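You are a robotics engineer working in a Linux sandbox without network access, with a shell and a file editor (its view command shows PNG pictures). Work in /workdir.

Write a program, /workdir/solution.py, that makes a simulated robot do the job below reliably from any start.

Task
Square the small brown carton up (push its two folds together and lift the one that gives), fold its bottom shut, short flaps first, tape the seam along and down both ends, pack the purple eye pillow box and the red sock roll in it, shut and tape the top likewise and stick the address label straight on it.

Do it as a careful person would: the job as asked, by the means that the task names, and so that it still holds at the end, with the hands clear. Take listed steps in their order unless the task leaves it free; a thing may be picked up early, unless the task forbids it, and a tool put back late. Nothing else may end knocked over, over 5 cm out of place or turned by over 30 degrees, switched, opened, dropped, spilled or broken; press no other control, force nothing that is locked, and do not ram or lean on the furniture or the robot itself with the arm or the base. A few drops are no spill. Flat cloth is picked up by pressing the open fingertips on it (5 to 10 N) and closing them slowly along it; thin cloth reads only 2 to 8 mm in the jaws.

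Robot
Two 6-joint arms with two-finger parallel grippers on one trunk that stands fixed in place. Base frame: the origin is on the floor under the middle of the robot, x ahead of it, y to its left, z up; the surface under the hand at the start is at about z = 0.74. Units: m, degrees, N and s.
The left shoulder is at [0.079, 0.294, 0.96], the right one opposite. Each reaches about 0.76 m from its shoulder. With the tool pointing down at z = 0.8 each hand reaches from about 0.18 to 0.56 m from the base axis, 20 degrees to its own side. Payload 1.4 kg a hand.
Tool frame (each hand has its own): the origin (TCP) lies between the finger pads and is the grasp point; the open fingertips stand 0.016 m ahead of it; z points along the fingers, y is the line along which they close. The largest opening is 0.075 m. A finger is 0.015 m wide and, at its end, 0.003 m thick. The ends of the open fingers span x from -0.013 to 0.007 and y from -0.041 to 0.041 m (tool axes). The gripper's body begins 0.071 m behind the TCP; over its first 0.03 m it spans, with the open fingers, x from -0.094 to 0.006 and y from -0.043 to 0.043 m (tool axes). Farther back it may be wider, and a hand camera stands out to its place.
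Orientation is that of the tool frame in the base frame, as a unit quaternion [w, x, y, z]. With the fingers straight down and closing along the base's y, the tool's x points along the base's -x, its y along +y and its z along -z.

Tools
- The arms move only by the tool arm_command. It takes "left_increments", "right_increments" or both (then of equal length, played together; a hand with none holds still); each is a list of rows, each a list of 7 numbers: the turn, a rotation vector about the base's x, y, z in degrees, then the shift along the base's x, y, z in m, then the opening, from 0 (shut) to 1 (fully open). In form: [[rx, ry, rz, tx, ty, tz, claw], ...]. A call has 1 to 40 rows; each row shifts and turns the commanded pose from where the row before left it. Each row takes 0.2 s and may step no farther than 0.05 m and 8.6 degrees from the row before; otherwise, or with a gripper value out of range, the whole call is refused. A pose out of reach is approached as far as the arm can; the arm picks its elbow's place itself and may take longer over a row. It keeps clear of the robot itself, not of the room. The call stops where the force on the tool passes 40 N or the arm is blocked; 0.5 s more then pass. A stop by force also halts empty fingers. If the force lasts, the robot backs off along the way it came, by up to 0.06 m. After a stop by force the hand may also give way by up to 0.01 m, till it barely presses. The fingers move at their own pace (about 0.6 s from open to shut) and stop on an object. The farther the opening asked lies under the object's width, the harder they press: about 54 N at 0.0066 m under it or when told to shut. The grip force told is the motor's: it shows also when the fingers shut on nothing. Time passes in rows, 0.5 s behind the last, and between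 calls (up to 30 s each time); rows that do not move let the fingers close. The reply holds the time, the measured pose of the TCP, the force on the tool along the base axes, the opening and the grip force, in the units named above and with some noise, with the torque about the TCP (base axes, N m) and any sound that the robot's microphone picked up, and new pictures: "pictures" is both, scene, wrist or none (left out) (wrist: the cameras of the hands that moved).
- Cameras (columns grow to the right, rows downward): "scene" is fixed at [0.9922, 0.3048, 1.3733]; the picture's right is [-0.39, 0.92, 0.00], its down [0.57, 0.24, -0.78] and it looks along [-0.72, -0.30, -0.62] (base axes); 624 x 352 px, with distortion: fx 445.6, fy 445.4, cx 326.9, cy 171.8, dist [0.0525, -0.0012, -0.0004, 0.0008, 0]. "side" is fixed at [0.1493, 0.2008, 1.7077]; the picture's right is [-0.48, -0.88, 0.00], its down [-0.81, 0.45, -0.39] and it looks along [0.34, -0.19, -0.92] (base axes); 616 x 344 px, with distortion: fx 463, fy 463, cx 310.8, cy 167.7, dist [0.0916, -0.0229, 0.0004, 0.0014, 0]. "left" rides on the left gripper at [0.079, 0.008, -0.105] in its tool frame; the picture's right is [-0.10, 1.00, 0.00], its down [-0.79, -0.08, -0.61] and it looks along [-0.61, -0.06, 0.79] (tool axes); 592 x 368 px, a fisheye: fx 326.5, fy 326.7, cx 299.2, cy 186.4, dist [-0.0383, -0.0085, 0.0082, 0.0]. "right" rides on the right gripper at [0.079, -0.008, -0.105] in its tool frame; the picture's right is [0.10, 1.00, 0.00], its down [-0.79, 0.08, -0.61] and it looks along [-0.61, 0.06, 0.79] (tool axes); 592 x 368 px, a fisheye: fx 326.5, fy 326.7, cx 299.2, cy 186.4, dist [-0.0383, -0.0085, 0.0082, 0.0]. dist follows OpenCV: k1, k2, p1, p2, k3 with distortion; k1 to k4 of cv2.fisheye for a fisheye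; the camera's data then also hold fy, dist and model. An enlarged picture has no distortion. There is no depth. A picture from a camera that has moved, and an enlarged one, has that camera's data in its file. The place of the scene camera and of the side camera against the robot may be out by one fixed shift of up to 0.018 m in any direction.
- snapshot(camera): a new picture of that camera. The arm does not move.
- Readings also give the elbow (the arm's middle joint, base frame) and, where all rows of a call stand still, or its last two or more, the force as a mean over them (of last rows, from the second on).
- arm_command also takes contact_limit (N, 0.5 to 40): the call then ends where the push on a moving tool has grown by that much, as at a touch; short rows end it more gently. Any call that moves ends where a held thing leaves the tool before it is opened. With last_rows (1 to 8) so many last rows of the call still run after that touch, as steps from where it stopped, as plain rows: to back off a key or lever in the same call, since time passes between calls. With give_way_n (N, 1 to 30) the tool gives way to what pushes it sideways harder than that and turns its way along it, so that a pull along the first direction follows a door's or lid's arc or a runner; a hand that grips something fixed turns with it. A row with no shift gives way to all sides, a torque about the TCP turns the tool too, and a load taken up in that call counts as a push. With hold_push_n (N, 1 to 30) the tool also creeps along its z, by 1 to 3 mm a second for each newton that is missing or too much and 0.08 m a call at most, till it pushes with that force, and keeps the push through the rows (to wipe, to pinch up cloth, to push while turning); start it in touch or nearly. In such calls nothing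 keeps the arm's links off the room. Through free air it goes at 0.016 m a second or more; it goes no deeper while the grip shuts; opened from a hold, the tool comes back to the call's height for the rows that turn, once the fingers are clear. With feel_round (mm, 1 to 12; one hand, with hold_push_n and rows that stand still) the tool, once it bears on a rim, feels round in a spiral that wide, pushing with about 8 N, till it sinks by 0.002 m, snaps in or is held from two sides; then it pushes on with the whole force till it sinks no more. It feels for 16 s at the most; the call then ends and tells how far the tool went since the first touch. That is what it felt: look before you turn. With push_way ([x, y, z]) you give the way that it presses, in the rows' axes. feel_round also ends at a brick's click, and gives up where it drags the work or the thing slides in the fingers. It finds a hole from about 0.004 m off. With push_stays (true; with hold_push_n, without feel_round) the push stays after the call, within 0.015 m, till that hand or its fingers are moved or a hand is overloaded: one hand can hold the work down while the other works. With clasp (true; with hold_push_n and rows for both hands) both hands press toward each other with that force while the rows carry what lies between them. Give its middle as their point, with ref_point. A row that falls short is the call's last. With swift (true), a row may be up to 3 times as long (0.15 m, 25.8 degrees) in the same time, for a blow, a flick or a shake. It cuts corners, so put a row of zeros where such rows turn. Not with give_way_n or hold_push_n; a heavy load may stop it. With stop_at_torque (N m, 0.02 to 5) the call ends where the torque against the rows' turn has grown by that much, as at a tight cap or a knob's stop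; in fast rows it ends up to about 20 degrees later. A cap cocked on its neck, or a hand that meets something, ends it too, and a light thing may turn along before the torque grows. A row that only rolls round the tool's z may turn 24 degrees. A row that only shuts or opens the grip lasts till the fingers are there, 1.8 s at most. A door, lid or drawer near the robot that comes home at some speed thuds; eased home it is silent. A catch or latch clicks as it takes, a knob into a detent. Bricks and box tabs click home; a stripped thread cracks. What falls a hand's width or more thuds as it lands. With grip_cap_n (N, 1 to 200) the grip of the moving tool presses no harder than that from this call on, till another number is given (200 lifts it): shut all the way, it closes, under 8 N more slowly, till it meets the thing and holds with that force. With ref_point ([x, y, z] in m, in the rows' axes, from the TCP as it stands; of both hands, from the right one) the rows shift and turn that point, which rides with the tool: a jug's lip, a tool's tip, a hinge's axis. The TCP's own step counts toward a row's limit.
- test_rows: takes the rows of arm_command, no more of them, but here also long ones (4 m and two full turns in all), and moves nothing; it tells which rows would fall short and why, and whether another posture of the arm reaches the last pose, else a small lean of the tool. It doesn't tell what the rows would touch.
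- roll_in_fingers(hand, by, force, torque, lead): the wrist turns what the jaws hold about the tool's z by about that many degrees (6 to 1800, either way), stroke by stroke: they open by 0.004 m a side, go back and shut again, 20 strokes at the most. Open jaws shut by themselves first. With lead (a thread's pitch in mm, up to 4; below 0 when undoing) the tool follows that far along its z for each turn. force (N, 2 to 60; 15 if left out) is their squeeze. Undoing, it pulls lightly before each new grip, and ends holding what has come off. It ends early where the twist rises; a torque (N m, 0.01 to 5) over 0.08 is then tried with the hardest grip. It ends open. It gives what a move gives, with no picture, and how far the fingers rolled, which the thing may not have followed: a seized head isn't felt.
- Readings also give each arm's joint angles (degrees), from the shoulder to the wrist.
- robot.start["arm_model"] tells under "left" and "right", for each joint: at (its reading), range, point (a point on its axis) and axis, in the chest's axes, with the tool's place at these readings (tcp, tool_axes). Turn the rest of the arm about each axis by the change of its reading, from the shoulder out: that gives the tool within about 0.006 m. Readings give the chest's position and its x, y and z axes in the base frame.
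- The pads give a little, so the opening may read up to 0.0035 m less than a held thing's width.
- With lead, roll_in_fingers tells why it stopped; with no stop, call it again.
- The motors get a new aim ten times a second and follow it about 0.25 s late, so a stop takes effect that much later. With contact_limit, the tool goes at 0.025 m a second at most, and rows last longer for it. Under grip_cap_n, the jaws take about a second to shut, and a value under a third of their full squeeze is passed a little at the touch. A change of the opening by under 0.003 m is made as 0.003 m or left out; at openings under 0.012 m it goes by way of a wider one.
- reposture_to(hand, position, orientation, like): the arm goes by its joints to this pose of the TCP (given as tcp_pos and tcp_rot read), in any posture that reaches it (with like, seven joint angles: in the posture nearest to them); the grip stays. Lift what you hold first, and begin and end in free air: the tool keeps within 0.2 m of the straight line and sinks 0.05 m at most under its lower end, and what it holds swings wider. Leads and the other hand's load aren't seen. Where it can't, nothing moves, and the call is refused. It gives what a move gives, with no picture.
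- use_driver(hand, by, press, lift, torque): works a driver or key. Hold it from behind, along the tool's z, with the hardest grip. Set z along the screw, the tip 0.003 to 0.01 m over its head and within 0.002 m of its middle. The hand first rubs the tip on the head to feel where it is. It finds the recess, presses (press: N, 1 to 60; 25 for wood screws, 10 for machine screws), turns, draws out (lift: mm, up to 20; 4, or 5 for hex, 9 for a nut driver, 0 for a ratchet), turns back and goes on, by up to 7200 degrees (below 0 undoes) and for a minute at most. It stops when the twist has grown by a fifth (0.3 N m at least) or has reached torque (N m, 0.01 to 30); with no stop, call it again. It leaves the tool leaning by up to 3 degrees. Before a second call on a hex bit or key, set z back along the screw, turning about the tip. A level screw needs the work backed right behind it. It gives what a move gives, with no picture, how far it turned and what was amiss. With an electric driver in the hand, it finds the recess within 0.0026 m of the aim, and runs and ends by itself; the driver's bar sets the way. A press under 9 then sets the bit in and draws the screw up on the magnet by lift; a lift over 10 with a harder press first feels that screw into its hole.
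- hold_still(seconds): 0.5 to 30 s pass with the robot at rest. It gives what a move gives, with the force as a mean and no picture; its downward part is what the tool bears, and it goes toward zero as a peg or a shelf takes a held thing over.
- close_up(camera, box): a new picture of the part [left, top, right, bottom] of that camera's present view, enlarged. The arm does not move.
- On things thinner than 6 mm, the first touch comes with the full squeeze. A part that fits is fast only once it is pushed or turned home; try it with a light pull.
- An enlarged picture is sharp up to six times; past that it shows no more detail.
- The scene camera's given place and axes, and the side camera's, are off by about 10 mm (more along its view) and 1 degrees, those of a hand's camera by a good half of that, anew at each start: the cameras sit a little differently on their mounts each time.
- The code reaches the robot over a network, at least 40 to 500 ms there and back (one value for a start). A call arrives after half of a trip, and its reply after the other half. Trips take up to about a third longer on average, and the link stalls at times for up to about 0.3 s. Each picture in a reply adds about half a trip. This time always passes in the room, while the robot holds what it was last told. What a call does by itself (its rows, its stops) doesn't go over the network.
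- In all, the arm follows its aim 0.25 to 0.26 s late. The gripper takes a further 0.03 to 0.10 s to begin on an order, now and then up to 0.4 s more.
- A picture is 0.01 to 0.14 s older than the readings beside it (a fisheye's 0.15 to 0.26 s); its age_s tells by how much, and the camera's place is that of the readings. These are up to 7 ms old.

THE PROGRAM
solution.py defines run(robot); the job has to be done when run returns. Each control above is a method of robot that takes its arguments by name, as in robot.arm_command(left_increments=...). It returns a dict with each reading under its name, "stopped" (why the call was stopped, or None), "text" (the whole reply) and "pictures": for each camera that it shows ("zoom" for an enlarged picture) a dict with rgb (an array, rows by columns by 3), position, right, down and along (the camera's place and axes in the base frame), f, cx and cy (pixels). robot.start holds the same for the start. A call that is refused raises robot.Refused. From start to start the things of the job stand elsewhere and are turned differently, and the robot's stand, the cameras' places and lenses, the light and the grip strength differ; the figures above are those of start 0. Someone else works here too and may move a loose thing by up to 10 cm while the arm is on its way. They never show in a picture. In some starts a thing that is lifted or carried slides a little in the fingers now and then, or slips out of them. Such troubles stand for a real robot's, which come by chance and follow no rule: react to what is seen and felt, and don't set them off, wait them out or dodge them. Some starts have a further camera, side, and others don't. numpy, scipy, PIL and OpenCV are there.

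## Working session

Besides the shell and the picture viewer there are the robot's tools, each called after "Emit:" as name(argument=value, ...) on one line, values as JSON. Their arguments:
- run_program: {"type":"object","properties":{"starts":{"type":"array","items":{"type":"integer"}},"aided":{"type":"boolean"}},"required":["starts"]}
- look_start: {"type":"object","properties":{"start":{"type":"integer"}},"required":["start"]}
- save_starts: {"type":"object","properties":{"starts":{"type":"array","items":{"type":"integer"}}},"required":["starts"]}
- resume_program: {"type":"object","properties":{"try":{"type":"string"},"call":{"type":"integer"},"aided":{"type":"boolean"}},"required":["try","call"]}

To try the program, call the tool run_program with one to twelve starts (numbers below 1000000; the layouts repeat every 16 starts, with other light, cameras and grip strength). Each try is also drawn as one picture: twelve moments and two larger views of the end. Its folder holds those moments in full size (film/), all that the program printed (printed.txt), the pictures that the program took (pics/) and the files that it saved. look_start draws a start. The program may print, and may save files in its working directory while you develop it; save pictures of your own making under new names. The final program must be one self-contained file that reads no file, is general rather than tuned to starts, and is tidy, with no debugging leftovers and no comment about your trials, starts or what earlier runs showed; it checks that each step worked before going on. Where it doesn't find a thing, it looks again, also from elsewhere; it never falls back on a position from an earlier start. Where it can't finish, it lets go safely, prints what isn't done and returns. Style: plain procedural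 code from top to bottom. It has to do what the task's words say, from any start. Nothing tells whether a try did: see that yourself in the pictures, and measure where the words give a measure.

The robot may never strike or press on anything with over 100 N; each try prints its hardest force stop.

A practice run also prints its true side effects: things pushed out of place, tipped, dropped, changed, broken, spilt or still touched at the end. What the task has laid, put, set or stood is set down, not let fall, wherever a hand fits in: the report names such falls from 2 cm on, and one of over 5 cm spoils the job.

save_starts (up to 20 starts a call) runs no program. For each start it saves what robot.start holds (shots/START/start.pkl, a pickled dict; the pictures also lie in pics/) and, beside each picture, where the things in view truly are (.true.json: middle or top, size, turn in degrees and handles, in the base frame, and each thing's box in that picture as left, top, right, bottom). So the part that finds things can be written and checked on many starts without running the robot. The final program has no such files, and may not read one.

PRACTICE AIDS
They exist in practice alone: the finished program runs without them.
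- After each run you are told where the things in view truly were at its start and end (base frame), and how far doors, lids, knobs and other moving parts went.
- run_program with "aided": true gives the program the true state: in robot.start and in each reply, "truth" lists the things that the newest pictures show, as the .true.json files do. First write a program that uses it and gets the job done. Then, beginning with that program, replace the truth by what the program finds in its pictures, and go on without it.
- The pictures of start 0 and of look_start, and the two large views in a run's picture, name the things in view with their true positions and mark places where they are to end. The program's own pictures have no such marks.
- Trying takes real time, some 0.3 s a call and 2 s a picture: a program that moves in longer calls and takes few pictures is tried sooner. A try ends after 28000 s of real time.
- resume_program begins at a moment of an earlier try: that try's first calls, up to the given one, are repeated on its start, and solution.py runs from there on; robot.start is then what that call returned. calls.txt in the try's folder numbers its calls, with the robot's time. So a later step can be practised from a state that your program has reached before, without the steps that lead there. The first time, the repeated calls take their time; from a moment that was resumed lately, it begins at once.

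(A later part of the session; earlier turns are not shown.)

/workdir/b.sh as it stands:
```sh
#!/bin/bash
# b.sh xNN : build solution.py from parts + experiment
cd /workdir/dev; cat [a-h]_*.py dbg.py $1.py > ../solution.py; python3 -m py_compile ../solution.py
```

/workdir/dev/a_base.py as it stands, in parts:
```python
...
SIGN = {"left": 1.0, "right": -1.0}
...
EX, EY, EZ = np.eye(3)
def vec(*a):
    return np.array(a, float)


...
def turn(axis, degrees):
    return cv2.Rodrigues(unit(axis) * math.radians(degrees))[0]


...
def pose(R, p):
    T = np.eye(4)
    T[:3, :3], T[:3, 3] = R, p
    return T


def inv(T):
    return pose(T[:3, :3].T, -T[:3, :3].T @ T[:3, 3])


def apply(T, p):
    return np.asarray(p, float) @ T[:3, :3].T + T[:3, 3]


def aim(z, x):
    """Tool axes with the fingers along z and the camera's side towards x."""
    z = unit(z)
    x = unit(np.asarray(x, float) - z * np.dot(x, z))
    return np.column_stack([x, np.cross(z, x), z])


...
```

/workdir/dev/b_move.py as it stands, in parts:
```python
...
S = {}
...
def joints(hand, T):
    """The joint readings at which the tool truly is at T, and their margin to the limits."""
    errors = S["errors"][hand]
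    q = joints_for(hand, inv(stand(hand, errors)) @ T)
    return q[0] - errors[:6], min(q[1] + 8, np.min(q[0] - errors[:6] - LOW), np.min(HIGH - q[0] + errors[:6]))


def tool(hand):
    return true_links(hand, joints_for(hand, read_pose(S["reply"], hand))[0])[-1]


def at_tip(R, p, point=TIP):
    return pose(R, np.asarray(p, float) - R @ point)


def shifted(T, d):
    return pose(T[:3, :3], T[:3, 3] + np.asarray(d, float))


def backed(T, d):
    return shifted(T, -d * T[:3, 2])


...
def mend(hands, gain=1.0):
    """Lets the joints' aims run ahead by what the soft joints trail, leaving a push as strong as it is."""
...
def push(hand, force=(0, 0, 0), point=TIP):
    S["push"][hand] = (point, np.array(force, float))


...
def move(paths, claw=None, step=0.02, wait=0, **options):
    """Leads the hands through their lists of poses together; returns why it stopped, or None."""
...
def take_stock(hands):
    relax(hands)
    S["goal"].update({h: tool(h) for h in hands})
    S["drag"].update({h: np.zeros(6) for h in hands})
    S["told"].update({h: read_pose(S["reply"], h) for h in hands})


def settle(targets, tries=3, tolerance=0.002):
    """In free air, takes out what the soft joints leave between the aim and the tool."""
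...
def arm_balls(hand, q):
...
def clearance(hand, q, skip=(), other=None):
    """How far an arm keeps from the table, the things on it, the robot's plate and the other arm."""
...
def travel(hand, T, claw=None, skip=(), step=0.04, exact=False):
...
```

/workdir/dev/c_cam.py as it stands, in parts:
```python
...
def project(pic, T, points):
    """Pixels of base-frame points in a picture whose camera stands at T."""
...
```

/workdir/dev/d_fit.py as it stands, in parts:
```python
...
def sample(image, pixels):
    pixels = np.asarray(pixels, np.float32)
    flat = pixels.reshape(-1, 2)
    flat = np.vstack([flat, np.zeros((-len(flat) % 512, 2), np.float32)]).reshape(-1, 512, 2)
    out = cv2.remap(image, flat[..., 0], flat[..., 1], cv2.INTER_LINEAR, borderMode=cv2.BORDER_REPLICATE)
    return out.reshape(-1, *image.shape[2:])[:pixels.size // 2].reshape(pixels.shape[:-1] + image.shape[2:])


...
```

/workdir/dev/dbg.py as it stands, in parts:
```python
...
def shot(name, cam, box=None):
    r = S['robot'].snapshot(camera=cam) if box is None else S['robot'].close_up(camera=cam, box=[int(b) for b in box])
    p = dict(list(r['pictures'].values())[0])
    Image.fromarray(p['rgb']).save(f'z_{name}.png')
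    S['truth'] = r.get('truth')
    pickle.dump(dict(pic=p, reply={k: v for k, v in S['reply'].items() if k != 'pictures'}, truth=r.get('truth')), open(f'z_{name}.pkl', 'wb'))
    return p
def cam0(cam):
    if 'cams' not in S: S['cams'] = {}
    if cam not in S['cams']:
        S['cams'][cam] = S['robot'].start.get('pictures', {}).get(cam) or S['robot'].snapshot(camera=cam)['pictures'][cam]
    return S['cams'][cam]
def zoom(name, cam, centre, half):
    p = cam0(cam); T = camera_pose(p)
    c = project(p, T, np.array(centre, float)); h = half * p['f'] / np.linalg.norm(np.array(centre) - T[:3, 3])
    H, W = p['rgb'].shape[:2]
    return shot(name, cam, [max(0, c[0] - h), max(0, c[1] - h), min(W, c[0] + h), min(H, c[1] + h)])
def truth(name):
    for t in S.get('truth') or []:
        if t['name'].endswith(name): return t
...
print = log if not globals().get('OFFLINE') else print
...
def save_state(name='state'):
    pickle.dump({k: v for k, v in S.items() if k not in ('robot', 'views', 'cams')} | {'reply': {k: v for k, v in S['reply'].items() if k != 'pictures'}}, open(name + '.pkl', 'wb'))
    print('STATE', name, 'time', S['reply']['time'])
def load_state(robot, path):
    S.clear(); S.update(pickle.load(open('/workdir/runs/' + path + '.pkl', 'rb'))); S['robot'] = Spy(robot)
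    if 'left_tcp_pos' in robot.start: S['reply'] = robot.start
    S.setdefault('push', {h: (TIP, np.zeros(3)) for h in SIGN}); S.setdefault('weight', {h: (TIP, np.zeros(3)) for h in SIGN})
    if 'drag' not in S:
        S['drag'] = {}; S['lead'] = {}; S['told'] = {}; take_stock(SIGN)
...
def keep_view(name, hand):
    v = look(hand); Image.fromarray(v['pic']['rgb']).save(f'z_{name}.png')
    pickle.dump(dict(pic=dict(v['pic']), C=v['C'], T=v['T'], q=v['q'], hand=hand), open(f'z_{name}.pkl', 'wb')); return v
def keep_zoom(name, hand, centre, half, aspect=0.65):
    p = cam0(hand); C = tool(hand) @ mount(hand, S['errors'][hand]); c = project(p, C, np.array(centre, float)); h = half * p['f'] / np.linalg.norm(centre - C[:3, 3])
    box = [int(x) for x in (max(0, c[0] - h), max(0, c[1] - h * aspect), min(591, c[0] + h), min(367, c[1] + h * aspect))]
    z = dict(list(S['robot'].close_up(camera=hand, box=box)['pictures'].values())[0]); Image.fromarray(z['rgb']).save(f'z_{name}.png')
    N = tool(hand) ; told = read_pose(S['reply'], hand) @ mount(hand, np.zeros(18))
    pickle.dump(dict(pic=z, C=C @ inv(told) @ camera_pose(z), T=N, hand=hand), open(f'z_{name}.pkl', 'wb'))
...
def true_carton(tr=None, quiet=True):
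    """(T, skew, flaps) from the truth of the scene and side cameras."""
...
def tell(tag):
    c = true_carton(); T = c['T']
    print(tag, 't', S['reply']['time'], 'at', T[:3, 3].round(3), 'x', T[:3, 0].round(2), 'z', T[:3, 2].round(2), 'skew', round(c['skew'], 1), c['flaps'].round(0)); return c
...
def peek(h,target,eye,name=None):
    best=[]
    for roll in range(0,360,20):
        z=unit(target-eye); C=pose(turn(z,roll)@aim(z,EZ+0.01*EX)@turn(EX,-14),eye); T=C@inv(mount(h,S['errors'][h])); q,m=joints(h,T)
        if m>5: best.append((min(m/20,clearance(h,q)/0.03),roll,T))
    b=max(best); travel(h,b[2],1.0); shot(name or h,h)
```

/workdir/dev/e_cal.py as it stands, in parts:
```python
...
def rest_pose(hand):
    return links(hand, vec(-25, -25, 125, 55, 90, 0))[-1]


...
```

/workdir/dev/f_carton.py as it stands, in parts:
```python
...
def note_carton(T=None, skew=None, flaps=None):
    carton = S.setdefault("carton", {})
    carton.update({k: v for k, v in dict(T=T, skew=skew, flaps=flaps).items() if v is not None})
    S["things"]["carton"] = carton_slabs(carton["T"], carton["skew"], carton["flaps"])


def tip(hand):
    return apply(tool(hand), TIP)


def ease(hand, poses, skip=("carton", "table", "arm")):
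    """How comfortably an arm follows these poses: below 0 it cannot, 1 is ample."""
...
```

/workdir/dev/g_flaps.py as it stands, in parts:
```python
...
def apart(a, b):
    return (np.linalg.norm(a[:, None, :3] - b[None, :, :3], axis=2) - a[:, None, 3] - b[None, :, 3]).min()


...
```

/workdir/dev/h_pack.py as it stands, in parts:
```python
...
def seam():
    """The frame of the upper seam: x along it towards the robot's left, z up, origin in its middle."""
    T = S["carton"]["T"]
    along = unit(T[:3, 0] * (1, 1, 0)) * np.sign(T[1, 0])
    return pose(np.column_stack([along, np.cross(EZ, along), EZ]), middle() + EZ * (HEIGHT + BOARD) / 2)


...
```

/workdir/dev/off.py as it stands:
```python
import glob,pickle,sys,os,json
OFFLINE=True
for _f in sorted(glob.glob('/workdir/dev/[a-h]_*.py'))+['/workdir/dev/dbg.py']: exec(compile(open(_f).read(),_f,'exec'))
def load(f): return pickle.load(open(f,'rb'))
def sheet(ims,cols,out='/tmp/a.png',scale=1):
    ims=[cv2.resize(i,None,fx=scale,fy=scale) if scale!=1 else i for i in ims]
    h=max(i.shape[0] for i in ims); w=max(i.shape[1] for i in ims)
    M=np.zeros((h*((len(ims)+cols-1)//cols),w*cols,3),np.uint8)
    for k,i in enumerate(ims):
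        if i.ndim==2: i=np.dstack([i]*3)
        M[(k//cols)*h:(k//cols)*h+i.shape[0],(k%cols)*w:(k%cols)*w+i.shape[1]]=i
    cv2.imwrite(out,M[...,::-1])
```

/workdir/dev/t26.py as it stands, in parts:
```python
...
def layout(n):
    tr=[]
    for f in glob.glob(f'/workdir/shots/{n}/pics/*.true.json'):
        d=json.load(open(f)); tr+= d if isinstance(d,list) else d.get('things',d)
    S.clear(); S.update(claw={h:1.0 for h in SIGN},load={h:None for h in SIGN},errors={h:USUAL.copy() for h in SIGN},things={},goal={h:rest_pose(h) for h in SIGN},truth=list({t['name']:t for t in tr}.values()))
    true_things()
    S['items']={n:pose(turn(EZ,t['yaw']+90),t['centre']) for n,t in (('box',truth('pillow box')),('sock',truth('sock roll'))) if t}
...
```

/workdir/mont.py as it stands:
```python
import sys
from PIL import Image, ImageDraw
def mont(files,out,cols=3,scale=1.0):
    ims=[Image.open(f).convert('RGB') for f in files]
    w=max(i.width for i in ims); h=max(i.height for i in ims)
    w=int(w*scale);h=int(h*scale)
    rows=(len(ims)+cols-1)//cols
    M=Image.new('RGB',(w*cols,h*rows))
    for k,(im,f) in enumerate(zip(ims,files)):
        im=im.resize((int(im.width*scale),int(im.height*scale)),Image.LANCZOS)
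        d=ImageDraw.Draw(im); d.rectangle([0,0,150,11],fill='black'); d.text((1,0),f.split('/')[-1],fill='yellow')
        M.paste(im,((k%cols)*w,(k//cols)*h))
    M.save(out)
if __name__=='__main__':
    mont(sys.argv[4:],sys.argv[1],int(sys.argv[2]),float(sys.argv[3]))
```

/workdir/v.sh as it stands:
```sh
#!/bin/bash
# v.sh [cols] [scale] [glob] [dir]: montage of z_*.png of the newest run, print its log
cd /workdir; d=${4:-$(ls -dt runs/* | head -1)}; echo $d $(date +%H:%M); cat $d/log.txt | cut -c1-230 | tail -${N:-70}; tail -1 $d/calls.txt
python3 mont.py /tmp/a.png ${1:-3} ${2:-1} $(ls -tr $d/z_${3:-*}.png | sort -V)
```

View /tmp/a.png

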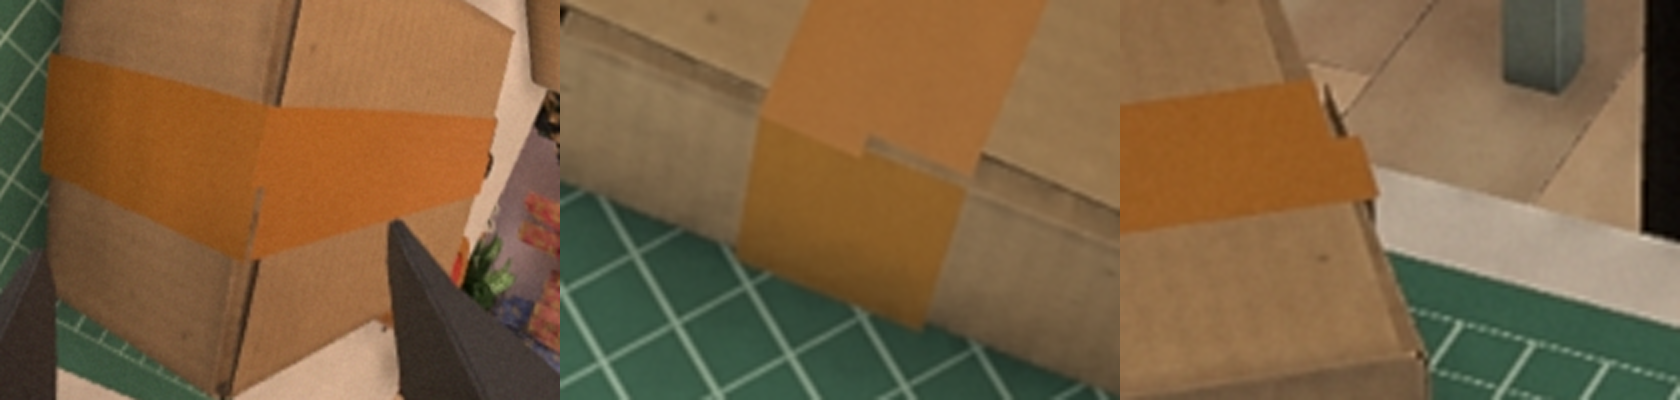

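```bash
cd /workdir && cat > dev/x39.py <<'E'
def run(robot):
    load_state(robot,'065_start0/half'); cam0('scene'); cam0('side'); F=seam()
    travel('right',rest_pose('right'))
    peek('left',apply(F,(0.113,0,-0.05)),apply(F,(0.27,-0.05,0.05)),'a'); v=keep_view('a','left')
    travel('left',rest_pose('left'))
    peek('right',apply(F,(-0.113,0,-0.05)),apply(F,(-0.2,0.15,0.12)),'b'); w=keep_view('b','right')
    for n,v,s in (('a',v,1),('b',w,-1)):
        y,z=np.meshgrid(np.arange(-0.09,0.09,0.0004),np.arange(0.02,-0.12,-0.0004))
        im=sample(v['pic']['rgb'],project(v['pic'],v['C'],apply(F,np.stack([np.full_like(y,s*0.1135),y,z],-1))))
        im[::25,:30]=255
        Image.fromarray(im).save(f'z_{n}2.png')
E
./b.sh x39
```

```text
(no output)
```

Emit:
resume_program(try="065_start0", call=758, aided=true)

```text
start 0: the program ran to its end; ended at 799 s after 12 calls; force stops 0; side effects: none; picture: runs/067_start0/film.png
truly, at the start (base frame, m): small brown carton middle [0.44, 0.015, 0.742], turned -90.0 degrees; purple eye pillow box middle [0.338, 0.28, 0.758], turned -84.0 degrees; small brown carton inside top [0.395, 0.015, 0.818], turned -90.0 degrees; red sock roll middle [0.37, -0.32, 0.76], turned -86.0 degrees; address label middle [0.52, 0.305, 0.815], turned -90.0 degrees; small brown carton back bottom flap middle [0.351, -0.135, 0.751], turned to 0.0 degrees (shut 90.0, open 0.0); small brown carton back wall middle [0.44, -0.135, 0.751], turned to 178.0 degrees (shut 90.0, open 0.0); small brown carton front bottom flap middle [0.351, 0.015, 0.742], turned to 0.0 degrees (shut 90.0, open 0.0); small brown carton left bottom flap middle [0.355, 0.05, 0.748], turned to 0.0 degrees (shut 90.0, open 0.0); small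 brown carton left wall middle [0.44, 0.05, 0.748], turned to 2.0 degrees (shut 90.0, open 0.0); label feeder middle [0.546, 0.305, 0.777], turned -90.0 degrees; small brown carton back top flap middle [0.529, -0.135, 0.751], turned to 0.0 degrees (shut 90.0, open 0.0); small brown carton right top flap middle [0.525, -0.17, 0.744], turned to -0.0 degrees (shut 90.0, open 0.0); small brown carton left top flap middle [0.525, 0.05, 0.748], turned to 0.0 degrees (shut 90.0, open 0.0); small brown carton front top flap middle [0.529, 0.015, 0.742], turned to 0.0 degrees (shut 90.0, open 0.0); red tape gun middle [0.459, -0.448, 0.769], turned 5.0 degrees
truly, at the end (base frame, m): small brown carton middle [0.498, 0.017, 0.792], turned -36.0 degrees; purple eye pillow box middle [0.459, -0.089, 0.765], turned -122.0 degrees; red sock roll middle [0.501, -0.037, 0.767], turned -123.0 degrees; address label middle [0.52, 0.305, 0.815], turned -90.0 degrees; small brown carton right wall middle [0.546, -0.112, 0.792], turned to 87.7 degrees (shut 90.0, open 0.0); small brown carton right top flap middle [0.514, -0.091, 0.84], turned to 88.4 degrees (shut 90.0, open 0.0); small brown carton right bottom flap middle [0.514, -0.091, 0.745], turned to 89.7 degrees (shut 90.0, open 0.0); small brown carton back top flap middle [0.428, -0.091, 0.872], turned to 40.9 degrees (shut 90.0, open 0.0); small brown carton back wall middle [0.413, -0.111, 0.792], turned to 92.3 degrees (shut 90.0, open 0.0); small brown carton back bottom flap middle [0.435, -0.08, 0.742], turned to 90.0 degrees (shut 90.0, open 0.0); small brown carton front top flap middle [0.48, -0.008, 0.866], turned to 53.3 degrees (shut 90.0, open 0.0); small brown carton front bottom flap middle [0.476, -0.014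, 0.742], turned to 90.0 degrees (shut 90.0, open 0.0); red tape gun middle [0.479, -0.463, 0.769], turned 60.0 degrees; small brown carton left top flap middle [0.396, -0.003, 0.84], turned to 88.7 degrees (shut 90.0, open 0.0); small brown carton left wall middle [0.365, 0.018, 0.792], turned to 87.7 degrees (shut 90.0, open 0.0); carton leaflet middle [0.724, 0.02, 0.873], turned -90.0 degrees
truly, parts that move: small brown carton back bottom flap turns from 90 (shut) to 0 (open) degrees: 0 at the start, 0 to 90 on the way, 90 at the end; small brown carton back wall turns from 90 (shut) to 0 (open) degrees: 178 at the start, 92.3 to 178 on the way, 92.3 at the end; small brown carton front bottom flap turns from 90 (shut) to 0 (open) degrees: 0 at the start, 0 to 90 on the way, 90 at the end; small brown carton left bottom flap turns from 90 (shut) to 0 (open) degrees: 0 at the start, 0 to 0 on the way, 0 at the end; small brown carton left wall turns from 90 (shut) to 0 (open) degrees: 2 at the start, 2 to 87.7 on the way, 87.7 at the end; small brown carton back top flap turns from 90 (shut) to 0 (open) degrees: 0 at the start, 0 to 40.9 on the way, 40.9 at the end; small brown carton right top flap turns from 90 (shut) to 0 (open) degrees: -0 at the start, -0 to 88.4 on the way, 88.4 at the end; small brown carton left top flap turns from 90 (shut) to 0 (open) degrees: 0 at the start, 0 to 88.7 on the way, 88.7 at the end
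```

```bash
cd /workdir && N=90 ./v.sh 4 0.8 | cut -c1-170
```

```text
runs/067_start0 02:00
770 798.8 s snapshotcat: runs/067_start0/log.txt: No such file or directory
```

View /tmp/a.png

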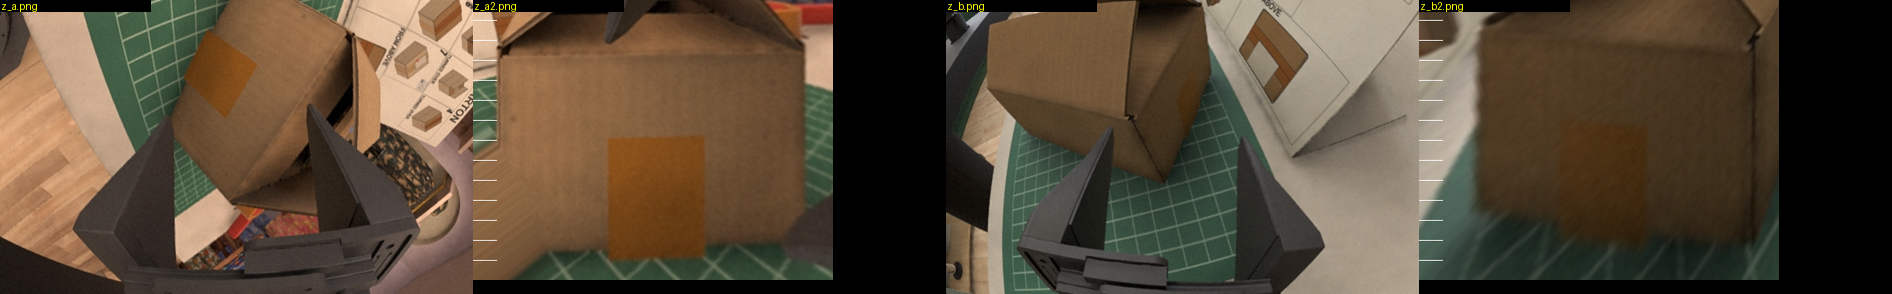

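```bash
cd /workdir; cat > dev/x40.py <<'E'
def run(robot):
    load_state(robot,'066_start0/state'); take_stock(SIGN); cam0('scene'); cam0('side'); F=seam()
    L=vec(0.51,0.305,0.815)
    peek('left',L,L+vec(-0.15,0.0,0.12),'a'); keep_zoom('a2','left',L,0.09)
    peek('left',L,L+vec(-0.12,0.16,0.05),'b'); keep_zoom('b2','left',L,0.09)
    travel('left',rest_pose('left'))
    P=vec(0.65,-0.14,0.81)
    peek('right',P,P+vec(-0.25,0.0,0.16),'c'); keep_zoom('c2','right',P,0.07)
    print([t for t in S['truth'] if 'label' in t['name']])
E
./b.sh x40
```

```text
(no output)
```

Emit:
resume_program(try="066_start0", call=980, aided=true)

```text
start 0: the program ran to its end; ended at 1004 s after 14 calls; force stops 0; side effects: none; picture: runs/068_start0/film.png
truly, at the start (base frame, m): small brown carton middle [0.44, 0.015, 0.742], turned -90.0 degrees; purple eye pillow box middle [0.338, 0.28, 0.758], turned -84.0 degrees; small brown carton inside top [0.395, 0.015, 0.818], turned -90.0 degrees; red sock roll middle [0.37, -0.32, 0.76], turned -86.0 degrees; address label middle [0.52, 0.305, 0.815], turned -90.0 degrees; small brown carton back bottom flap middle [0.351, -0.135, 0.751], turned to 0.0 degrees (shut 90.0, open 0.0); small brown carton back wall middle [0.44, -0.135, 0.751], turned to 178.0 degrees (shut 90.0, open 0.0); small brown carton front bottom flap middle [0.351, 0.015, 0.742], turned to 0.0 degrees (shut 90.0, open 0.0); small brown carton left bottom flap middle [0.355, 0.05, 0.748], turned to 0.0 degrees (shut 90.0, open 0.0); small brown carton left wall middle [0.44, 0.05, 0.748], turned to 2.0 degrees (shut 90.0, open 0.0); label feeder middle [0.546, 0.305, 0.777], turned -90.0 degrees; small brown carton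 back top flap middle [0.529, -0.135, 0.751], turned to 0.0 degrees (shut 90.0, open 0.0); small brown carton right top flap middle [0.525, -0.17, 0.744], turned to -0.0 degrees (shut 90.0, open 0.0); small brown carton left top flap middle [0.525, 0.05, 0.748], turned to 0.0 degrees (shut 90.0, open 0.0); small brown carton front top flap middle [0.529, 0.015, 0.742], turned to 0.0 degrees (shut 90.0, open 0.0); red tape gun middle [0.459, -0.448, 0.769], turned 5.0 degrees
truly, at the end (base frame, m): small brown carton middle [0.502, -0.059, 0.792], turned -53.0 degrees; small brown carton inside top [0.44, -0.104, 0.748], turned -53.0 degrees; address label middle [0.52, 0.305, 0.815], turned -90.0 degrees; small brown carton right top flap middle [0.484, -0.167, 0.839], turned to 90.0 degrees (shut 90.0, open 0.0); small brown carton front top flap middle [0.471, -0.081, 0.843], turned to 90.3 degrees (shut 90.0, open 0.0); small brown carton back top flap middle [0.412, -0.132, 0.843], turned to 90.2 degrees (shut 90.0, open 0.0); small brown carton right wall middle [0.508, -0.197, 0.792], turned to 87.6 degrees (shut 90.0, open 0.0); small brown carton left top flap middle [0.399, -0.047, 0.839], turned to 90.0 degrees (shut 90.0, open 0.0); small brown carton back wall middle [0.382, -0.155, 0.792], turned to 92.4 degrees (shut 90.0, open 0.0); small brown carton front bottom flap middle [0.471, -0.081, 0.742], turned to 90.0 degrees (shut 90.0, open 0.0); small brown carton left wall middle [0.375, -0.017, 0.792], turned to 87.6 degrees (shut 90.0, open 0.0); carton leaflet middle [0.724, 0.02, 0.873], turned -90.0 degrees; red tape gun middle [0.482, -0.467, 0.769], turned 60.0 degrees; label feeder middle [0.546, 0.305, 0.777], turned -90.0 degrees
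truly, parts that move: small brown carton back bottom flap turns from 90 (shut) to 0 (open) degrees: 0 at the start, 0 to 90 on the way, 90 at the end; small brown carton back wall turns from 90 (shut) to 0 (open) degrees: 178 at the start, 92.3 to 178 on the way, 92.4 at the end; small brown carton front bottom flap turns from 90 (shut) to 0 (open) degrees: 0 at the start, 0 to 90 on the way, 90 at the end; small brown carton left bottom flap turns from 90 (shut) to 0 (open) degrees: 0 at the start, 0 to 0 on the way, 0 at the end; small brown carton left wall turns from 90 (shut) to 0 (open) degrees: 2 at the start, 2 to 87.7 on the way, 87.6 at the end; small brown carton back top flap turns from 90 (shut) to 0 (open) degrees: 0 at the start, 0 to 90.3 on the way, 90.2 at the end; small brown carton right top flap turns from 90 (shut) to 0 (open) degrees: -0 at the start, -0 to 90 on the way, 90 at the end; small brown carton left top flap turns from 90 (shut) to 0 (open) degrees: 0 at the start, 0 to 90.1 on the way, 90 at the end
```

```bash
cd /workdir && N=90 ./v.sh 3 0.9 '[abc]*' | cut -c1-170; python3 -c "
import json
for t in json.load(open('shots/0/pics/000_scene.true.json')):
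    if 'label' in t['name']: print(t)"
```

```text
runs/068_start0 02:10
[{'name': 'address label', 'centre': [0.52, 0.305, 0.815], 'size': [0.076, 0.114, 0.0], 'yaw': -90.0, 'tilt': 0, 'foot_top_z': [0.814, 0.816]}, {'name': 'label feeder', '
994 1004.3 s close_upTraceback (most recent call last):
  File "<string>", line 4, in <module>
    if 'label' in t['name']: print(t)
                  ~^^^^^^^^
TypeError: string indices must be integers, not 'str'
```

View /tmp/a.png

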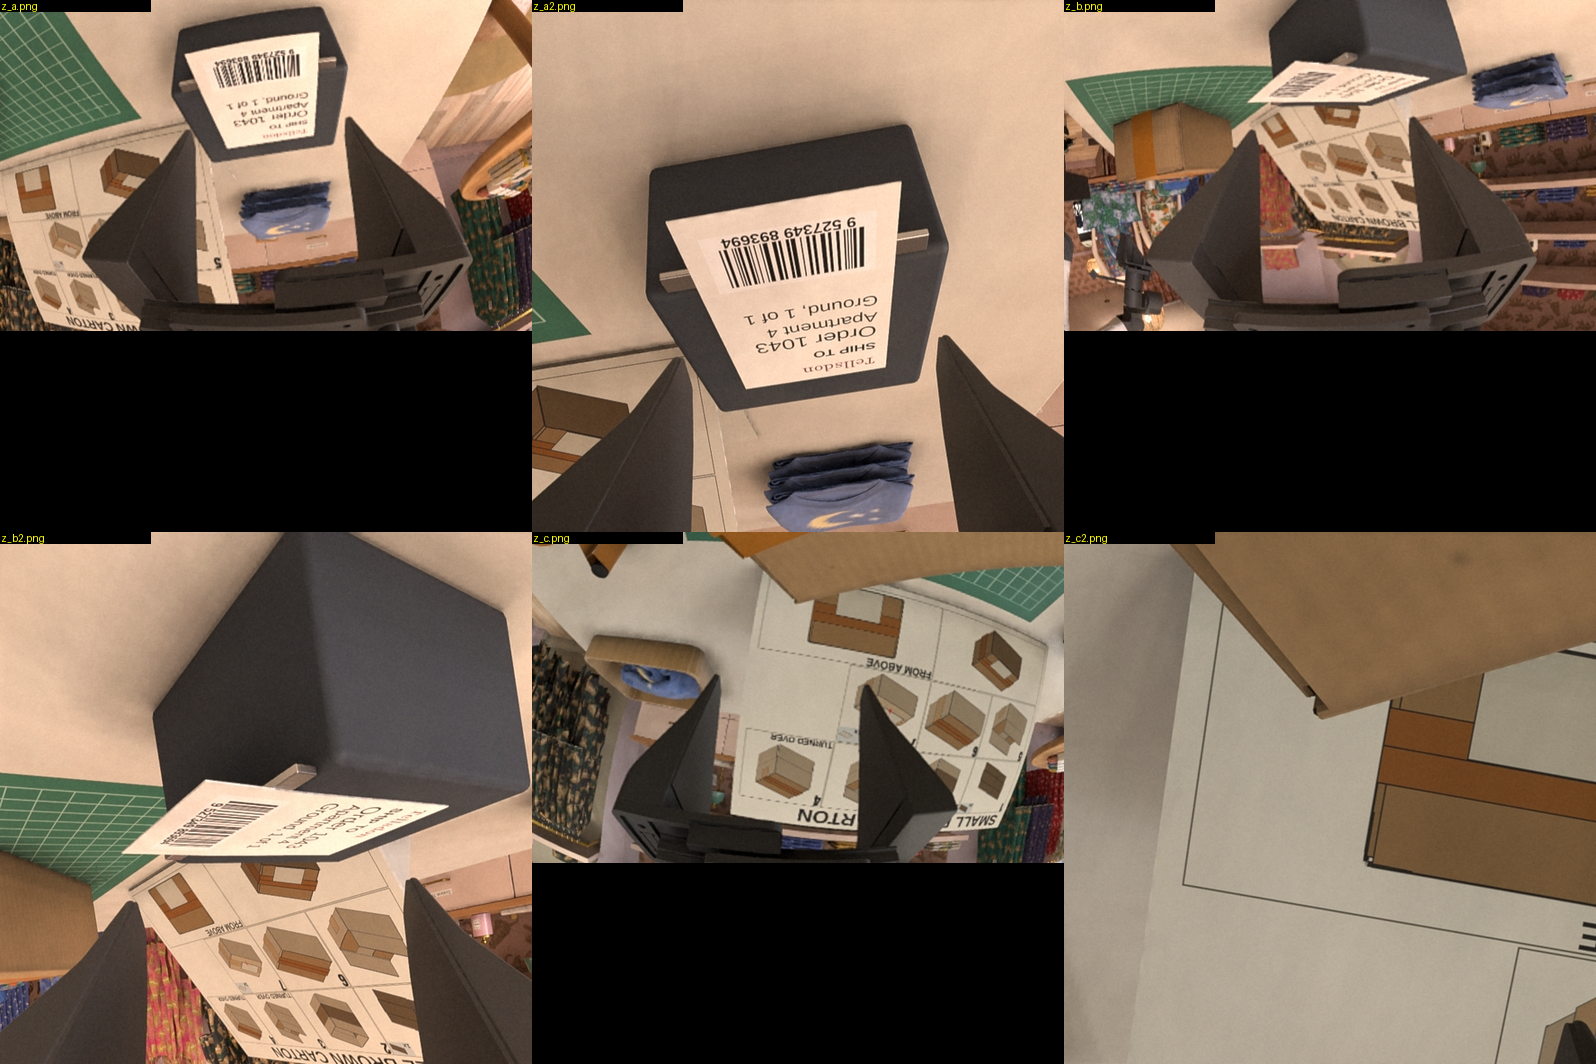

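```bash
cd /workdir && cat > dev/t37.py <<'E'
from t26 import *
for n in range(16):
    layout(n); t=truth('address label')
    if not t: print(n,None); continue
    L=pose(turn(EZ,t['yaw']+90),t['centre']); out=[]
    for pitch in (15,25,35,45):
        o=[]
        for roll in (1,-1):
            T=L@at_tip(aim(turn(EY,pitch)@EX,roll*EY),(-0.042,0,0),vec(0,0,0.016))
            S['claw']['left']=0.5
            o.append('%3.0f/%3.0f'%(min(joints('left',x)[1] for x in (T,backed(T,0.05))),1000*min(clearance('left',joints('left',x)[0],('feeder','label','box')) for x in (T,backed(T,0.05)))))
        out.append(' '.join(o))
    print(n,np.round(t['centre'][:2],2),t['yaw'],' | '.join(out))
E
cd dev; python3 t37.py
```

```text
0 [0.52 0.3 ] -90.0 -23/-11 -22/-10 |   9/ 39  10/ 40 |  16/ 56  16/ 56 |  26/ 59  27/ 59
1 [0.58 0.33] -94.0  -8/ 36  -1/ 47 |  20/ 53  26/ 53 |  25/ 56  33/ 56 |  25/ 59  41/ 59
2 [0.5  0.44] -105.0   3/  1  25/ 48 |  -5/ 53  33/ 53 |  -9/ 56  42/ 56 | -11/ 59  52/ 59
3 [0.54 0.45] -113.0  -5/ 48  22/ 48 | -15/ 53  30/ 53 | -19/ 56  39/ 56 | -20/ 59  49/ 59
4 [0.52 0.3 ] -90.0 -23/-11 -22/-10 |   9/ 39  10/ 40 |  16/ 56  16/ 56 |  26/ 59  27/ 59
5 [0.53 0.34] -80.0 -16/  5 -23/-10 |  13/ 51  10/ 40 |  20/ 56  16/ 56 |  30/ 59  27/ 59
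6 [0.52 0.36] -90.0 -25/-13 -14/ -4 |   8/ 38  14/ 45 |  15/ 56  20/ 56 |  26/ 59  30/ 59
7 [0.68 0.47] -86.0  19/ 48  26/ 48 |  22/ 53  38/ 53 |  21/ 56  41/ 56 |  20/ 59  43/ 59
8 [0.48 0.32] -78.0 -21/-16 -45/-22 |   7/ 37  -1/ 23 |  14/ 56   6/ 56 |  24/ 59  17/ 59
9 [0.5  0.44] -90.0 -21/-17   2/ -2 |   9/ 37  22/ 50 |  14/ 56  28/ 56 |  12/ 59  37/ 59
10 [0.45 0.28] -86.0 -40/-27 -66/-36 |  -1/ 16 -15/  9 |   6/ 55  -1/ 51 |  16/ 59  11/ 59
11 [0.52 0.37] -100.0 -20/-12   4/ 14 |  10/ 41  23/ 53 |  12/ 56  29/ 56 |  11/ 59  38/ 59
12 [0.6  0.48] -102.0  11/ 48  34/ 48 |   3/ 53  40/ 53 |  -2/ 56  48/ 56 |  -4/ 59  56/ 59
13 [0.48 0.31] -119.0  -7/ -3  21/ 43 |  -6/ 44  31/ 53 | -10/ 56  36/ 56 | -10/ 59  43/ 59
14 [0.56 0.48] -79.0  -5/ 40   4/ 35 |  23/ 53  30/ 53 |  24/ 56  37/ 56 |  23/ 59  42/ 59
15 [0.46 0.34] -108.0 -28/-22   6/  3 |   1/ 21  19/ 53 |   1/ 56  25/ 56 |  -0/ 59  32/ 59
```

```bash
cd /workdir && cat > dev/x41.py <<'E'
def lab(tag):
    true_carton(); t=truth('address label'); r=S['reply']
    print(tag,r['time'],t and {k:v for k,v in t.items() if k not in('name','box')},'tip',tip('left'),r['left_grip_width'],r['left_wrist_force'])
def run(robot):
    load_state(robot,'066_start0/state'); take_stock(SIGN); cam0('scene'); cam0('side'); F=seam()
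    L=pose(np.eye(3),(0.52,0.305,0.815)); S['things'].pop('label',None)
    T=L@at_tip(aim(turn(EY,35)@EX,-EY),(-0.043,0,0),vec(0,0,0.016))
    travel('left',backed(T,0.04),0.5,exact=True); shot(0,'left')
    move({'left':T},step=0.008); settle({'left':T}); shot(1,'left'); lab('at')
    move({}, {'left':0.0},wait=4); shot(2,'left'); lab('shut')
    for k,d in enumerate(((-0.01,0,0.005),(-0.02,0,0.02),(-0.03,0,0.045),(-0.04,0,0.09))):
        move({'left':shifted(T,d)},step=0.005); shot(3+k,'left'); lab(k)
    zoom(8,'scene',L[:3,3]+(-0.04,0,0.05),0.12); save_state()
E
./b.sh x41
```

```text
(no output)
```

Emit:
resume_program(try="066_start0", call=980, aided=true)

```text
start 0: the program ran to its end; ended at 1013 s after 31 calls; force stops 0; side effects: mail label is still touched; picture: runs/069_start0/film.png
truly, at the start (base frame, m): small brown carton middle [0.44, 0.015, 0.742], turned -90.0 degrees; purple eye pillow box middle [0.338, 0.28, 0.758], turned -84.0 degrees; small brown carton inside top [0.395, 0.015, 0.818], turned -90.0 degrees; red sock roll middle [0.37, -0.32, 0.76], turned -86.0 degrees; address label middle [0.52, 0.305, 0.815], turned -90.0 degrees; small brown carton back bottom flap middle [0.351, -0.135, 0.751], turned to 0.0 degrees (shut 90.0, open 0.0); small brown carton back wall middle [0.44, -0.135, 0.751], turned to 178.0 degrees (shut 90.0, open 0.0); small brown carton front bottom flap middle [0.351, 0.015, 0.742], turned to 0.0 degrees (shut 90.0, open 0.0); small brown carton left bottom flap middle [0.355, 0.05, 0.748], turned to 0.0 degrees (shut 90.0, open 0.0); small brown carton left wall middle [0.44, 0.05, 0.748], turned to 2.0 degrees (shut 90.0, open 0.0); label feeder middle [0.546,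 0.305, 0.777], turned -90.0 degrees; small brown carton back top flap middle [0.529, -0.135, 0.751], turned to 0.0 degrees (shut 90.0, open 0.0); small brown carton right top flap middle [0.525, -0.17, 0.744], turned to -0.0 degrees (shut 90.0, open 0.0); small brown carton left top flap middle [0.525, 0.05, 0.748], turned to 0.0 degrees (shut 90.0, open 0.0); small brown carton front top flap middle [0.529, 0.015, 0.742], turned to 0.0 degrees (shut 90.0, open 0.0); red tape gun middle [0.459, -0.448, 0.769], turned 5.0 degrees
truly, at the end (base frame, m): small brown carton middle [0.502, -0.059, 0.792], turned -53.0 degrees; address label middle [0.468, 0.304, 0.876], turned -90.0 degrees; label feeder middle [0.546, 0.305, 0.777], turned -90.0 degrees; red tape gun middle [0.482, -0.467, 0.769], turned 60.0 degrees; small brown carton back wall middle [0.382, -0.155, 0.792], turned to 92.4 degrees (shut 90.0, open 0.0); small brown carton back top flap middle [0.412, -0.132, 0.843], turned to 90.2 degrees (shut 90.0, open 0.0); small brown carton left wall middle [0.375, -0.017, 0.792], turned to 87.6 degrees (shut 90.0, open 0.0); small brown carton right top flap middle [0.484, -0.167, 0.839], turned to 90.0 degrees (shut 90.0, open 0.0); small brown carton left top flap middle [0.399, -0.047, 0.839], turned to 90.0 degrees (shut 90.0, open 0.0); small brown carton right wall middle [0.508, -0.197, 0.792], turned to 87.6 degrees (shut 90.0, open 0.0); small brown carton back bottom flap middle [0.412, -0.132, 0.742], turned to 90.0 degrees (shut 90.0, open 0.0); small brown carton front top flap middle [0.471, -0.081, 0.843], turned to 90.3 degrees (shut 90.0, open 0.0); carton leaflet middle [0.724, 0.02, 0.873], turned -90.0 degrees; small brown carton front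 bottom flap middle [0.471, -0.081, 0.742], turned to 90.0 degrees (shut 90.0, open 0.0)
truly, parts that move: small brown carton back bottom flap turns from 90 (shut) to 0 (open) degrees: 0 at the start, 0 to 90 on the way, 90 at the end; small brown carton back wall turns from 90 (shut) to 0 (open) degrees: 178 at the start, 92.4 to 178 on the way, 92.4 at the end; small brown carton front bottom flap turns from 90 (shut) to 0 (open) degrees: 0 at the start, 0 to 90 on the way, 90 at the end; small brown carton left bottom flap turns from 90 (shut) to 0 (open) degrees: 0 at the start, 0 to 0 on the way, 0 at the end; small brown carton left wall turns from 90 (shut) to 0 (open) degrees: 2 at the start, 2 to 87.6 on the way, 87.6 at the end; small brown carton back top flap turns from 90 (shut) to 0 (open) degrees: 0 at the start, 0 to 90.2 on the way, 90.2 at the end; small brown carton right top flap turns from 90 (shut) to 0 (open) degrees: -0 at the start, -0 to 90 on the way, 90 at the end; small brown carton left top flap turns from 90 (shut) to 0 (open) degrees: 0 at the start, 0 to 90 on the way, 90 at the end
```

```bash
cd /workdir && N=90 ./v.sh 4 0.75 | cut -c1-230
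```

```text
runs/069_start0 02:12
at 997.6 {'centre': [0.52, 0.305, 0.815], 'size': [0.076, 0.114, 0.0], 'yaw': -90.0, 'tilt': 0, 'foot_top_z': [0.814, 0.816]} tip [0.4747 0.3044 0.8152] 0.0377 [-0.2, 2.7, -1.3]
shut 1000.5 {'centre': [0.528, 0.307, 0.826], 'size': [0.076, 0.114, 0.0], 'yaw': -89.0, 'tilt': 1, 'foot_top_z': [0.815, 0.837]} tip [0.4828 0.3057 0.8304] 0.0003 [-0.9, 0.5, 1.9]
0 1002.7 {'centre': [0.52, 0.305, 0.827], 'size': [0.076, 0.114, 0.0], 'yaw': -90.0, 'tilt': 3, 'foot_top_z': [0.815, 0.839]} tip [0.4741 0.3059 0.831 ] 0.0003 [5.2, 0.2, -3.3]
1 1005.2 {'centre': [0.502, 0.302, 0.83], 'size': [0.076, 0.114, 0.0], 'yaw': -90.0, 'tilt': 10, 'foot_top_z': [0.815, 0.844]} tip [0.4575 0.3036 0.8364] 0.0003 [2.2, -0.1, -3.7]
2 1008.2 {'centre': [0.488, 0.304, 0.843], 'size': [0.076, 0.114, 0.0], 'yaw': -90.0, 'tilt': 29, 'foot_top_z': [0.815, 0.871]} tip [0.4472 0.3047 0.8628] 0.0003 [2.5, -0.3, -1.8]
3 1011.8 {'centre': [0.468, 0.304, 0.876], 'size': [0.076, 0.114, 0.0], 'yaw': -90.0, 'tilt': 47, 'foot_top_z': [0.836, 0.916]} tip [0.4362 0.3044 0.9068] 0.0003 [1.6, 0.0, -4.0]
STATE state time 1011.8
1011 1013.0 s close_up
```

View /tmp/a.png

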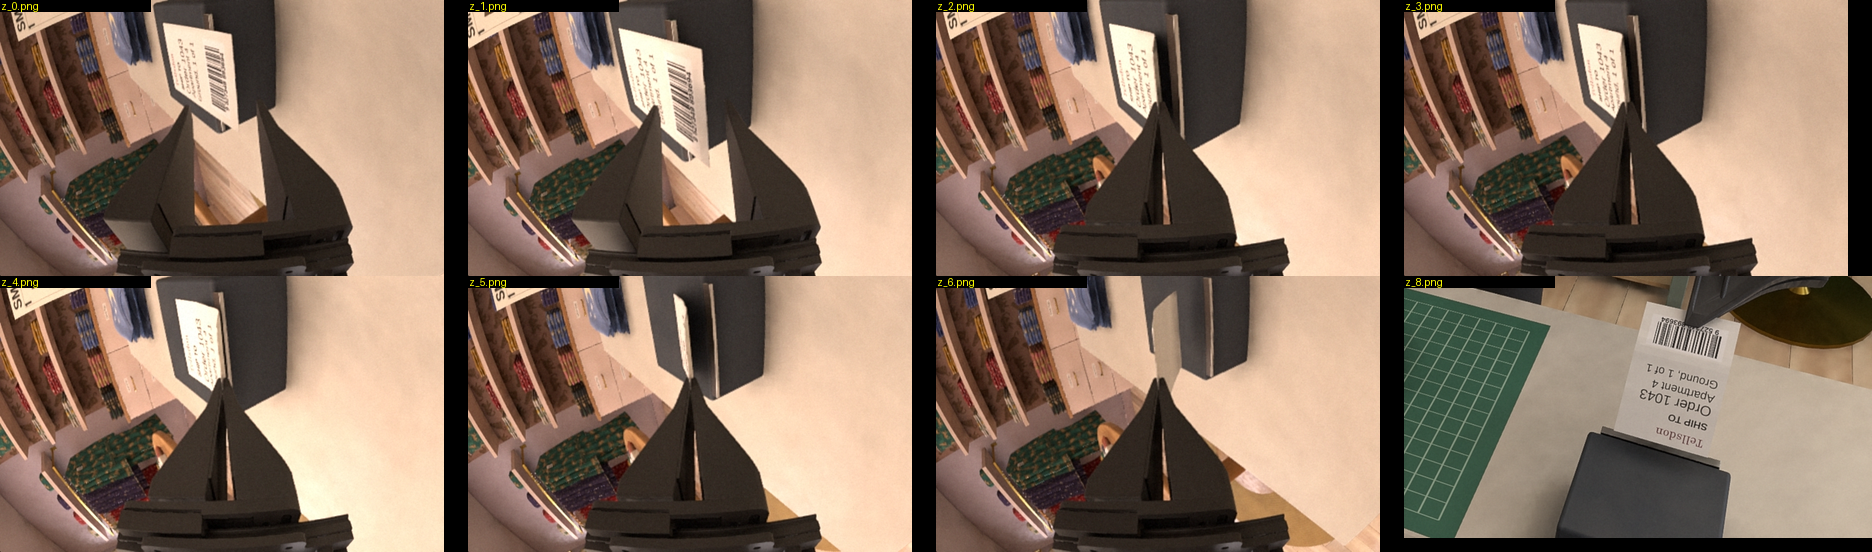

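```bash
cd /workdir; cat > dev/h_label.py <<'E'


# ---------------------------------------------------------------- the label
# The label's frame has x from its free end to its far end and z up.

def label_grip(L, pitch, roll, along, up):
    return L @ at_tip(aim(turn(EY, pitch) @ EX, roll * EY), (along, 0, up), vec(0, 0, 0.016))


def lay_label(roll):
    """Lays the held label on a long flap, far end first, and presses it on with the other hand."""
    F, best = seam(), (-0.5, None, None, None)
    S["claw"].update(left=0.0, right=0.0)
    for side, pitch in itertools.product((1, -1), (24, 30, 36)):
        D = F @ pose(turn(EZ, 180), (0, side * 0.036, 0))
        way = [label_grip(D, pitch, roll, 0.057 - 0.098 * math.cos(a), 0.098 * math.sin(a)) for a in np.radians((pitch + 14, 28, 20, 13, 7))]
        way = [shifted(way[0], 0.03 * EZ)] + way
        left = arm_balls("left", joints("left", way[-1])[0])
        for lean, toward, spin in itertools.product((15, 30), range(-150, 1, 30), range(0, 360, 45)):
            R = D[:3, :3] @ turn(EZ, toward) @ turn(EY, lean) @ turn(EZ, spin) @ aim(-EZ, EX)
            poses = [at_tip(R, apply(D, (x, 0, 0))) for x in (0.045, 0)]
            rating = min(ease("left", way[::5], ("carton", "arm")), ease("right", poses, ("carton", "arm")))
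            if rating > best[0]:
                rating = min(rating, apart(left, arm_balls("right", joints("right", poses[1])[0])) / 0.02, 0.8) - pitch / 200 - lean / 300
                best = max(best, (rating, D, way, R), key=lambda b: b[0])
    rating, D, way, R = best
    print("label", rating, D[:3, 3], R[:, 2])

    def press(x, y, force, rise=0.0):
        push("right", -force * EZ)
        move({"right": at_tip(R, apply(D, (x, y, rise)), vec(0, 0, 0.016))}, step=0.012)
        lab((x, y, force), D)

    travel("left", way[0], exact=True)
    for T in way[1:]:
        mend(["left"], 0.8)
        move({"left": T}, step=0.008)
        lab("lay", D)
    zoom(0, "scene", D[:3, 3], 0.1)
    travel("right", at_tip(R, apply(D, (0.04, 0, 0.03))), 0.0, exact=True)
    for stage in ((0.04, 0, 0), (0.04, 0, 6), (0.04, 0, 0, 0.008), (0.005, 0, 0, 0.008), (0.005, 0, 0), (0.005, 0, 8)):
        press(*stage)
    zoom(1, "scene", D[:3, 3], 0.1)
    move({"left": shifted(way[-1], 0.004 * EZ)}, {"left": 0.15}, wait=2)
    lab("open", D)
    zoom(2, "scene", D[:3, 3], 0.1)
    move({"left": shifted(way[-1], 0.006 * EZ - 0.04 * D[:3, 0])}, step=0.005)
    lab("back", D)
    zoom(3, "scene", D[:3, 3], 0.1)
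    travel("left", rest_pose("left"))
    for x in (-0.02, -0.045):
        press(x, 0, 6)
    press(-0.045, 0, 0, 0.03)
    zoom(4, "scene", D[:3, 3], 0.1)
E
cat >> dev/dbg.py <<'E'
def lab(tag,D):
    c=true_carton(); t=truth('address label')
    print(tag,t and ((apply(inv(D),t['centre'])*1000).round(),round((t['yaw']+90-math.degrees(math.atan2(D[1,0],D[0,0]))+180)%360-180,1),t['tilt'],t['foot_top_z']),[(apply(inv(D),apply(tool(h),(0,0,0.016)))*1000).round().tolist() for h in SIGN],'C',((c['T']-S['carton']['T'])[:3,3]*1000).round())
E
cat > dev/x42.py <<'E'
def run(robot):
    load_state(robot,'069_start0/state'); cam0('scene'); cam0('side'); note_carton(**tell('c'))
    S['load']['left']=np.array([(x,-0.01*k,z,0.025) for k,z in enumerate((0.03,0.065,0.1)) for x in (-0.02,0.02)])
    lay_label(-1); travel('right',rest_pose('right')); zoom(5,'side',seam()[:3,3],0.13); zoom(6,'scene',seam()[:3,3],0.13); save_state()
E
./b.sh x42
```

```text
(no output)
```

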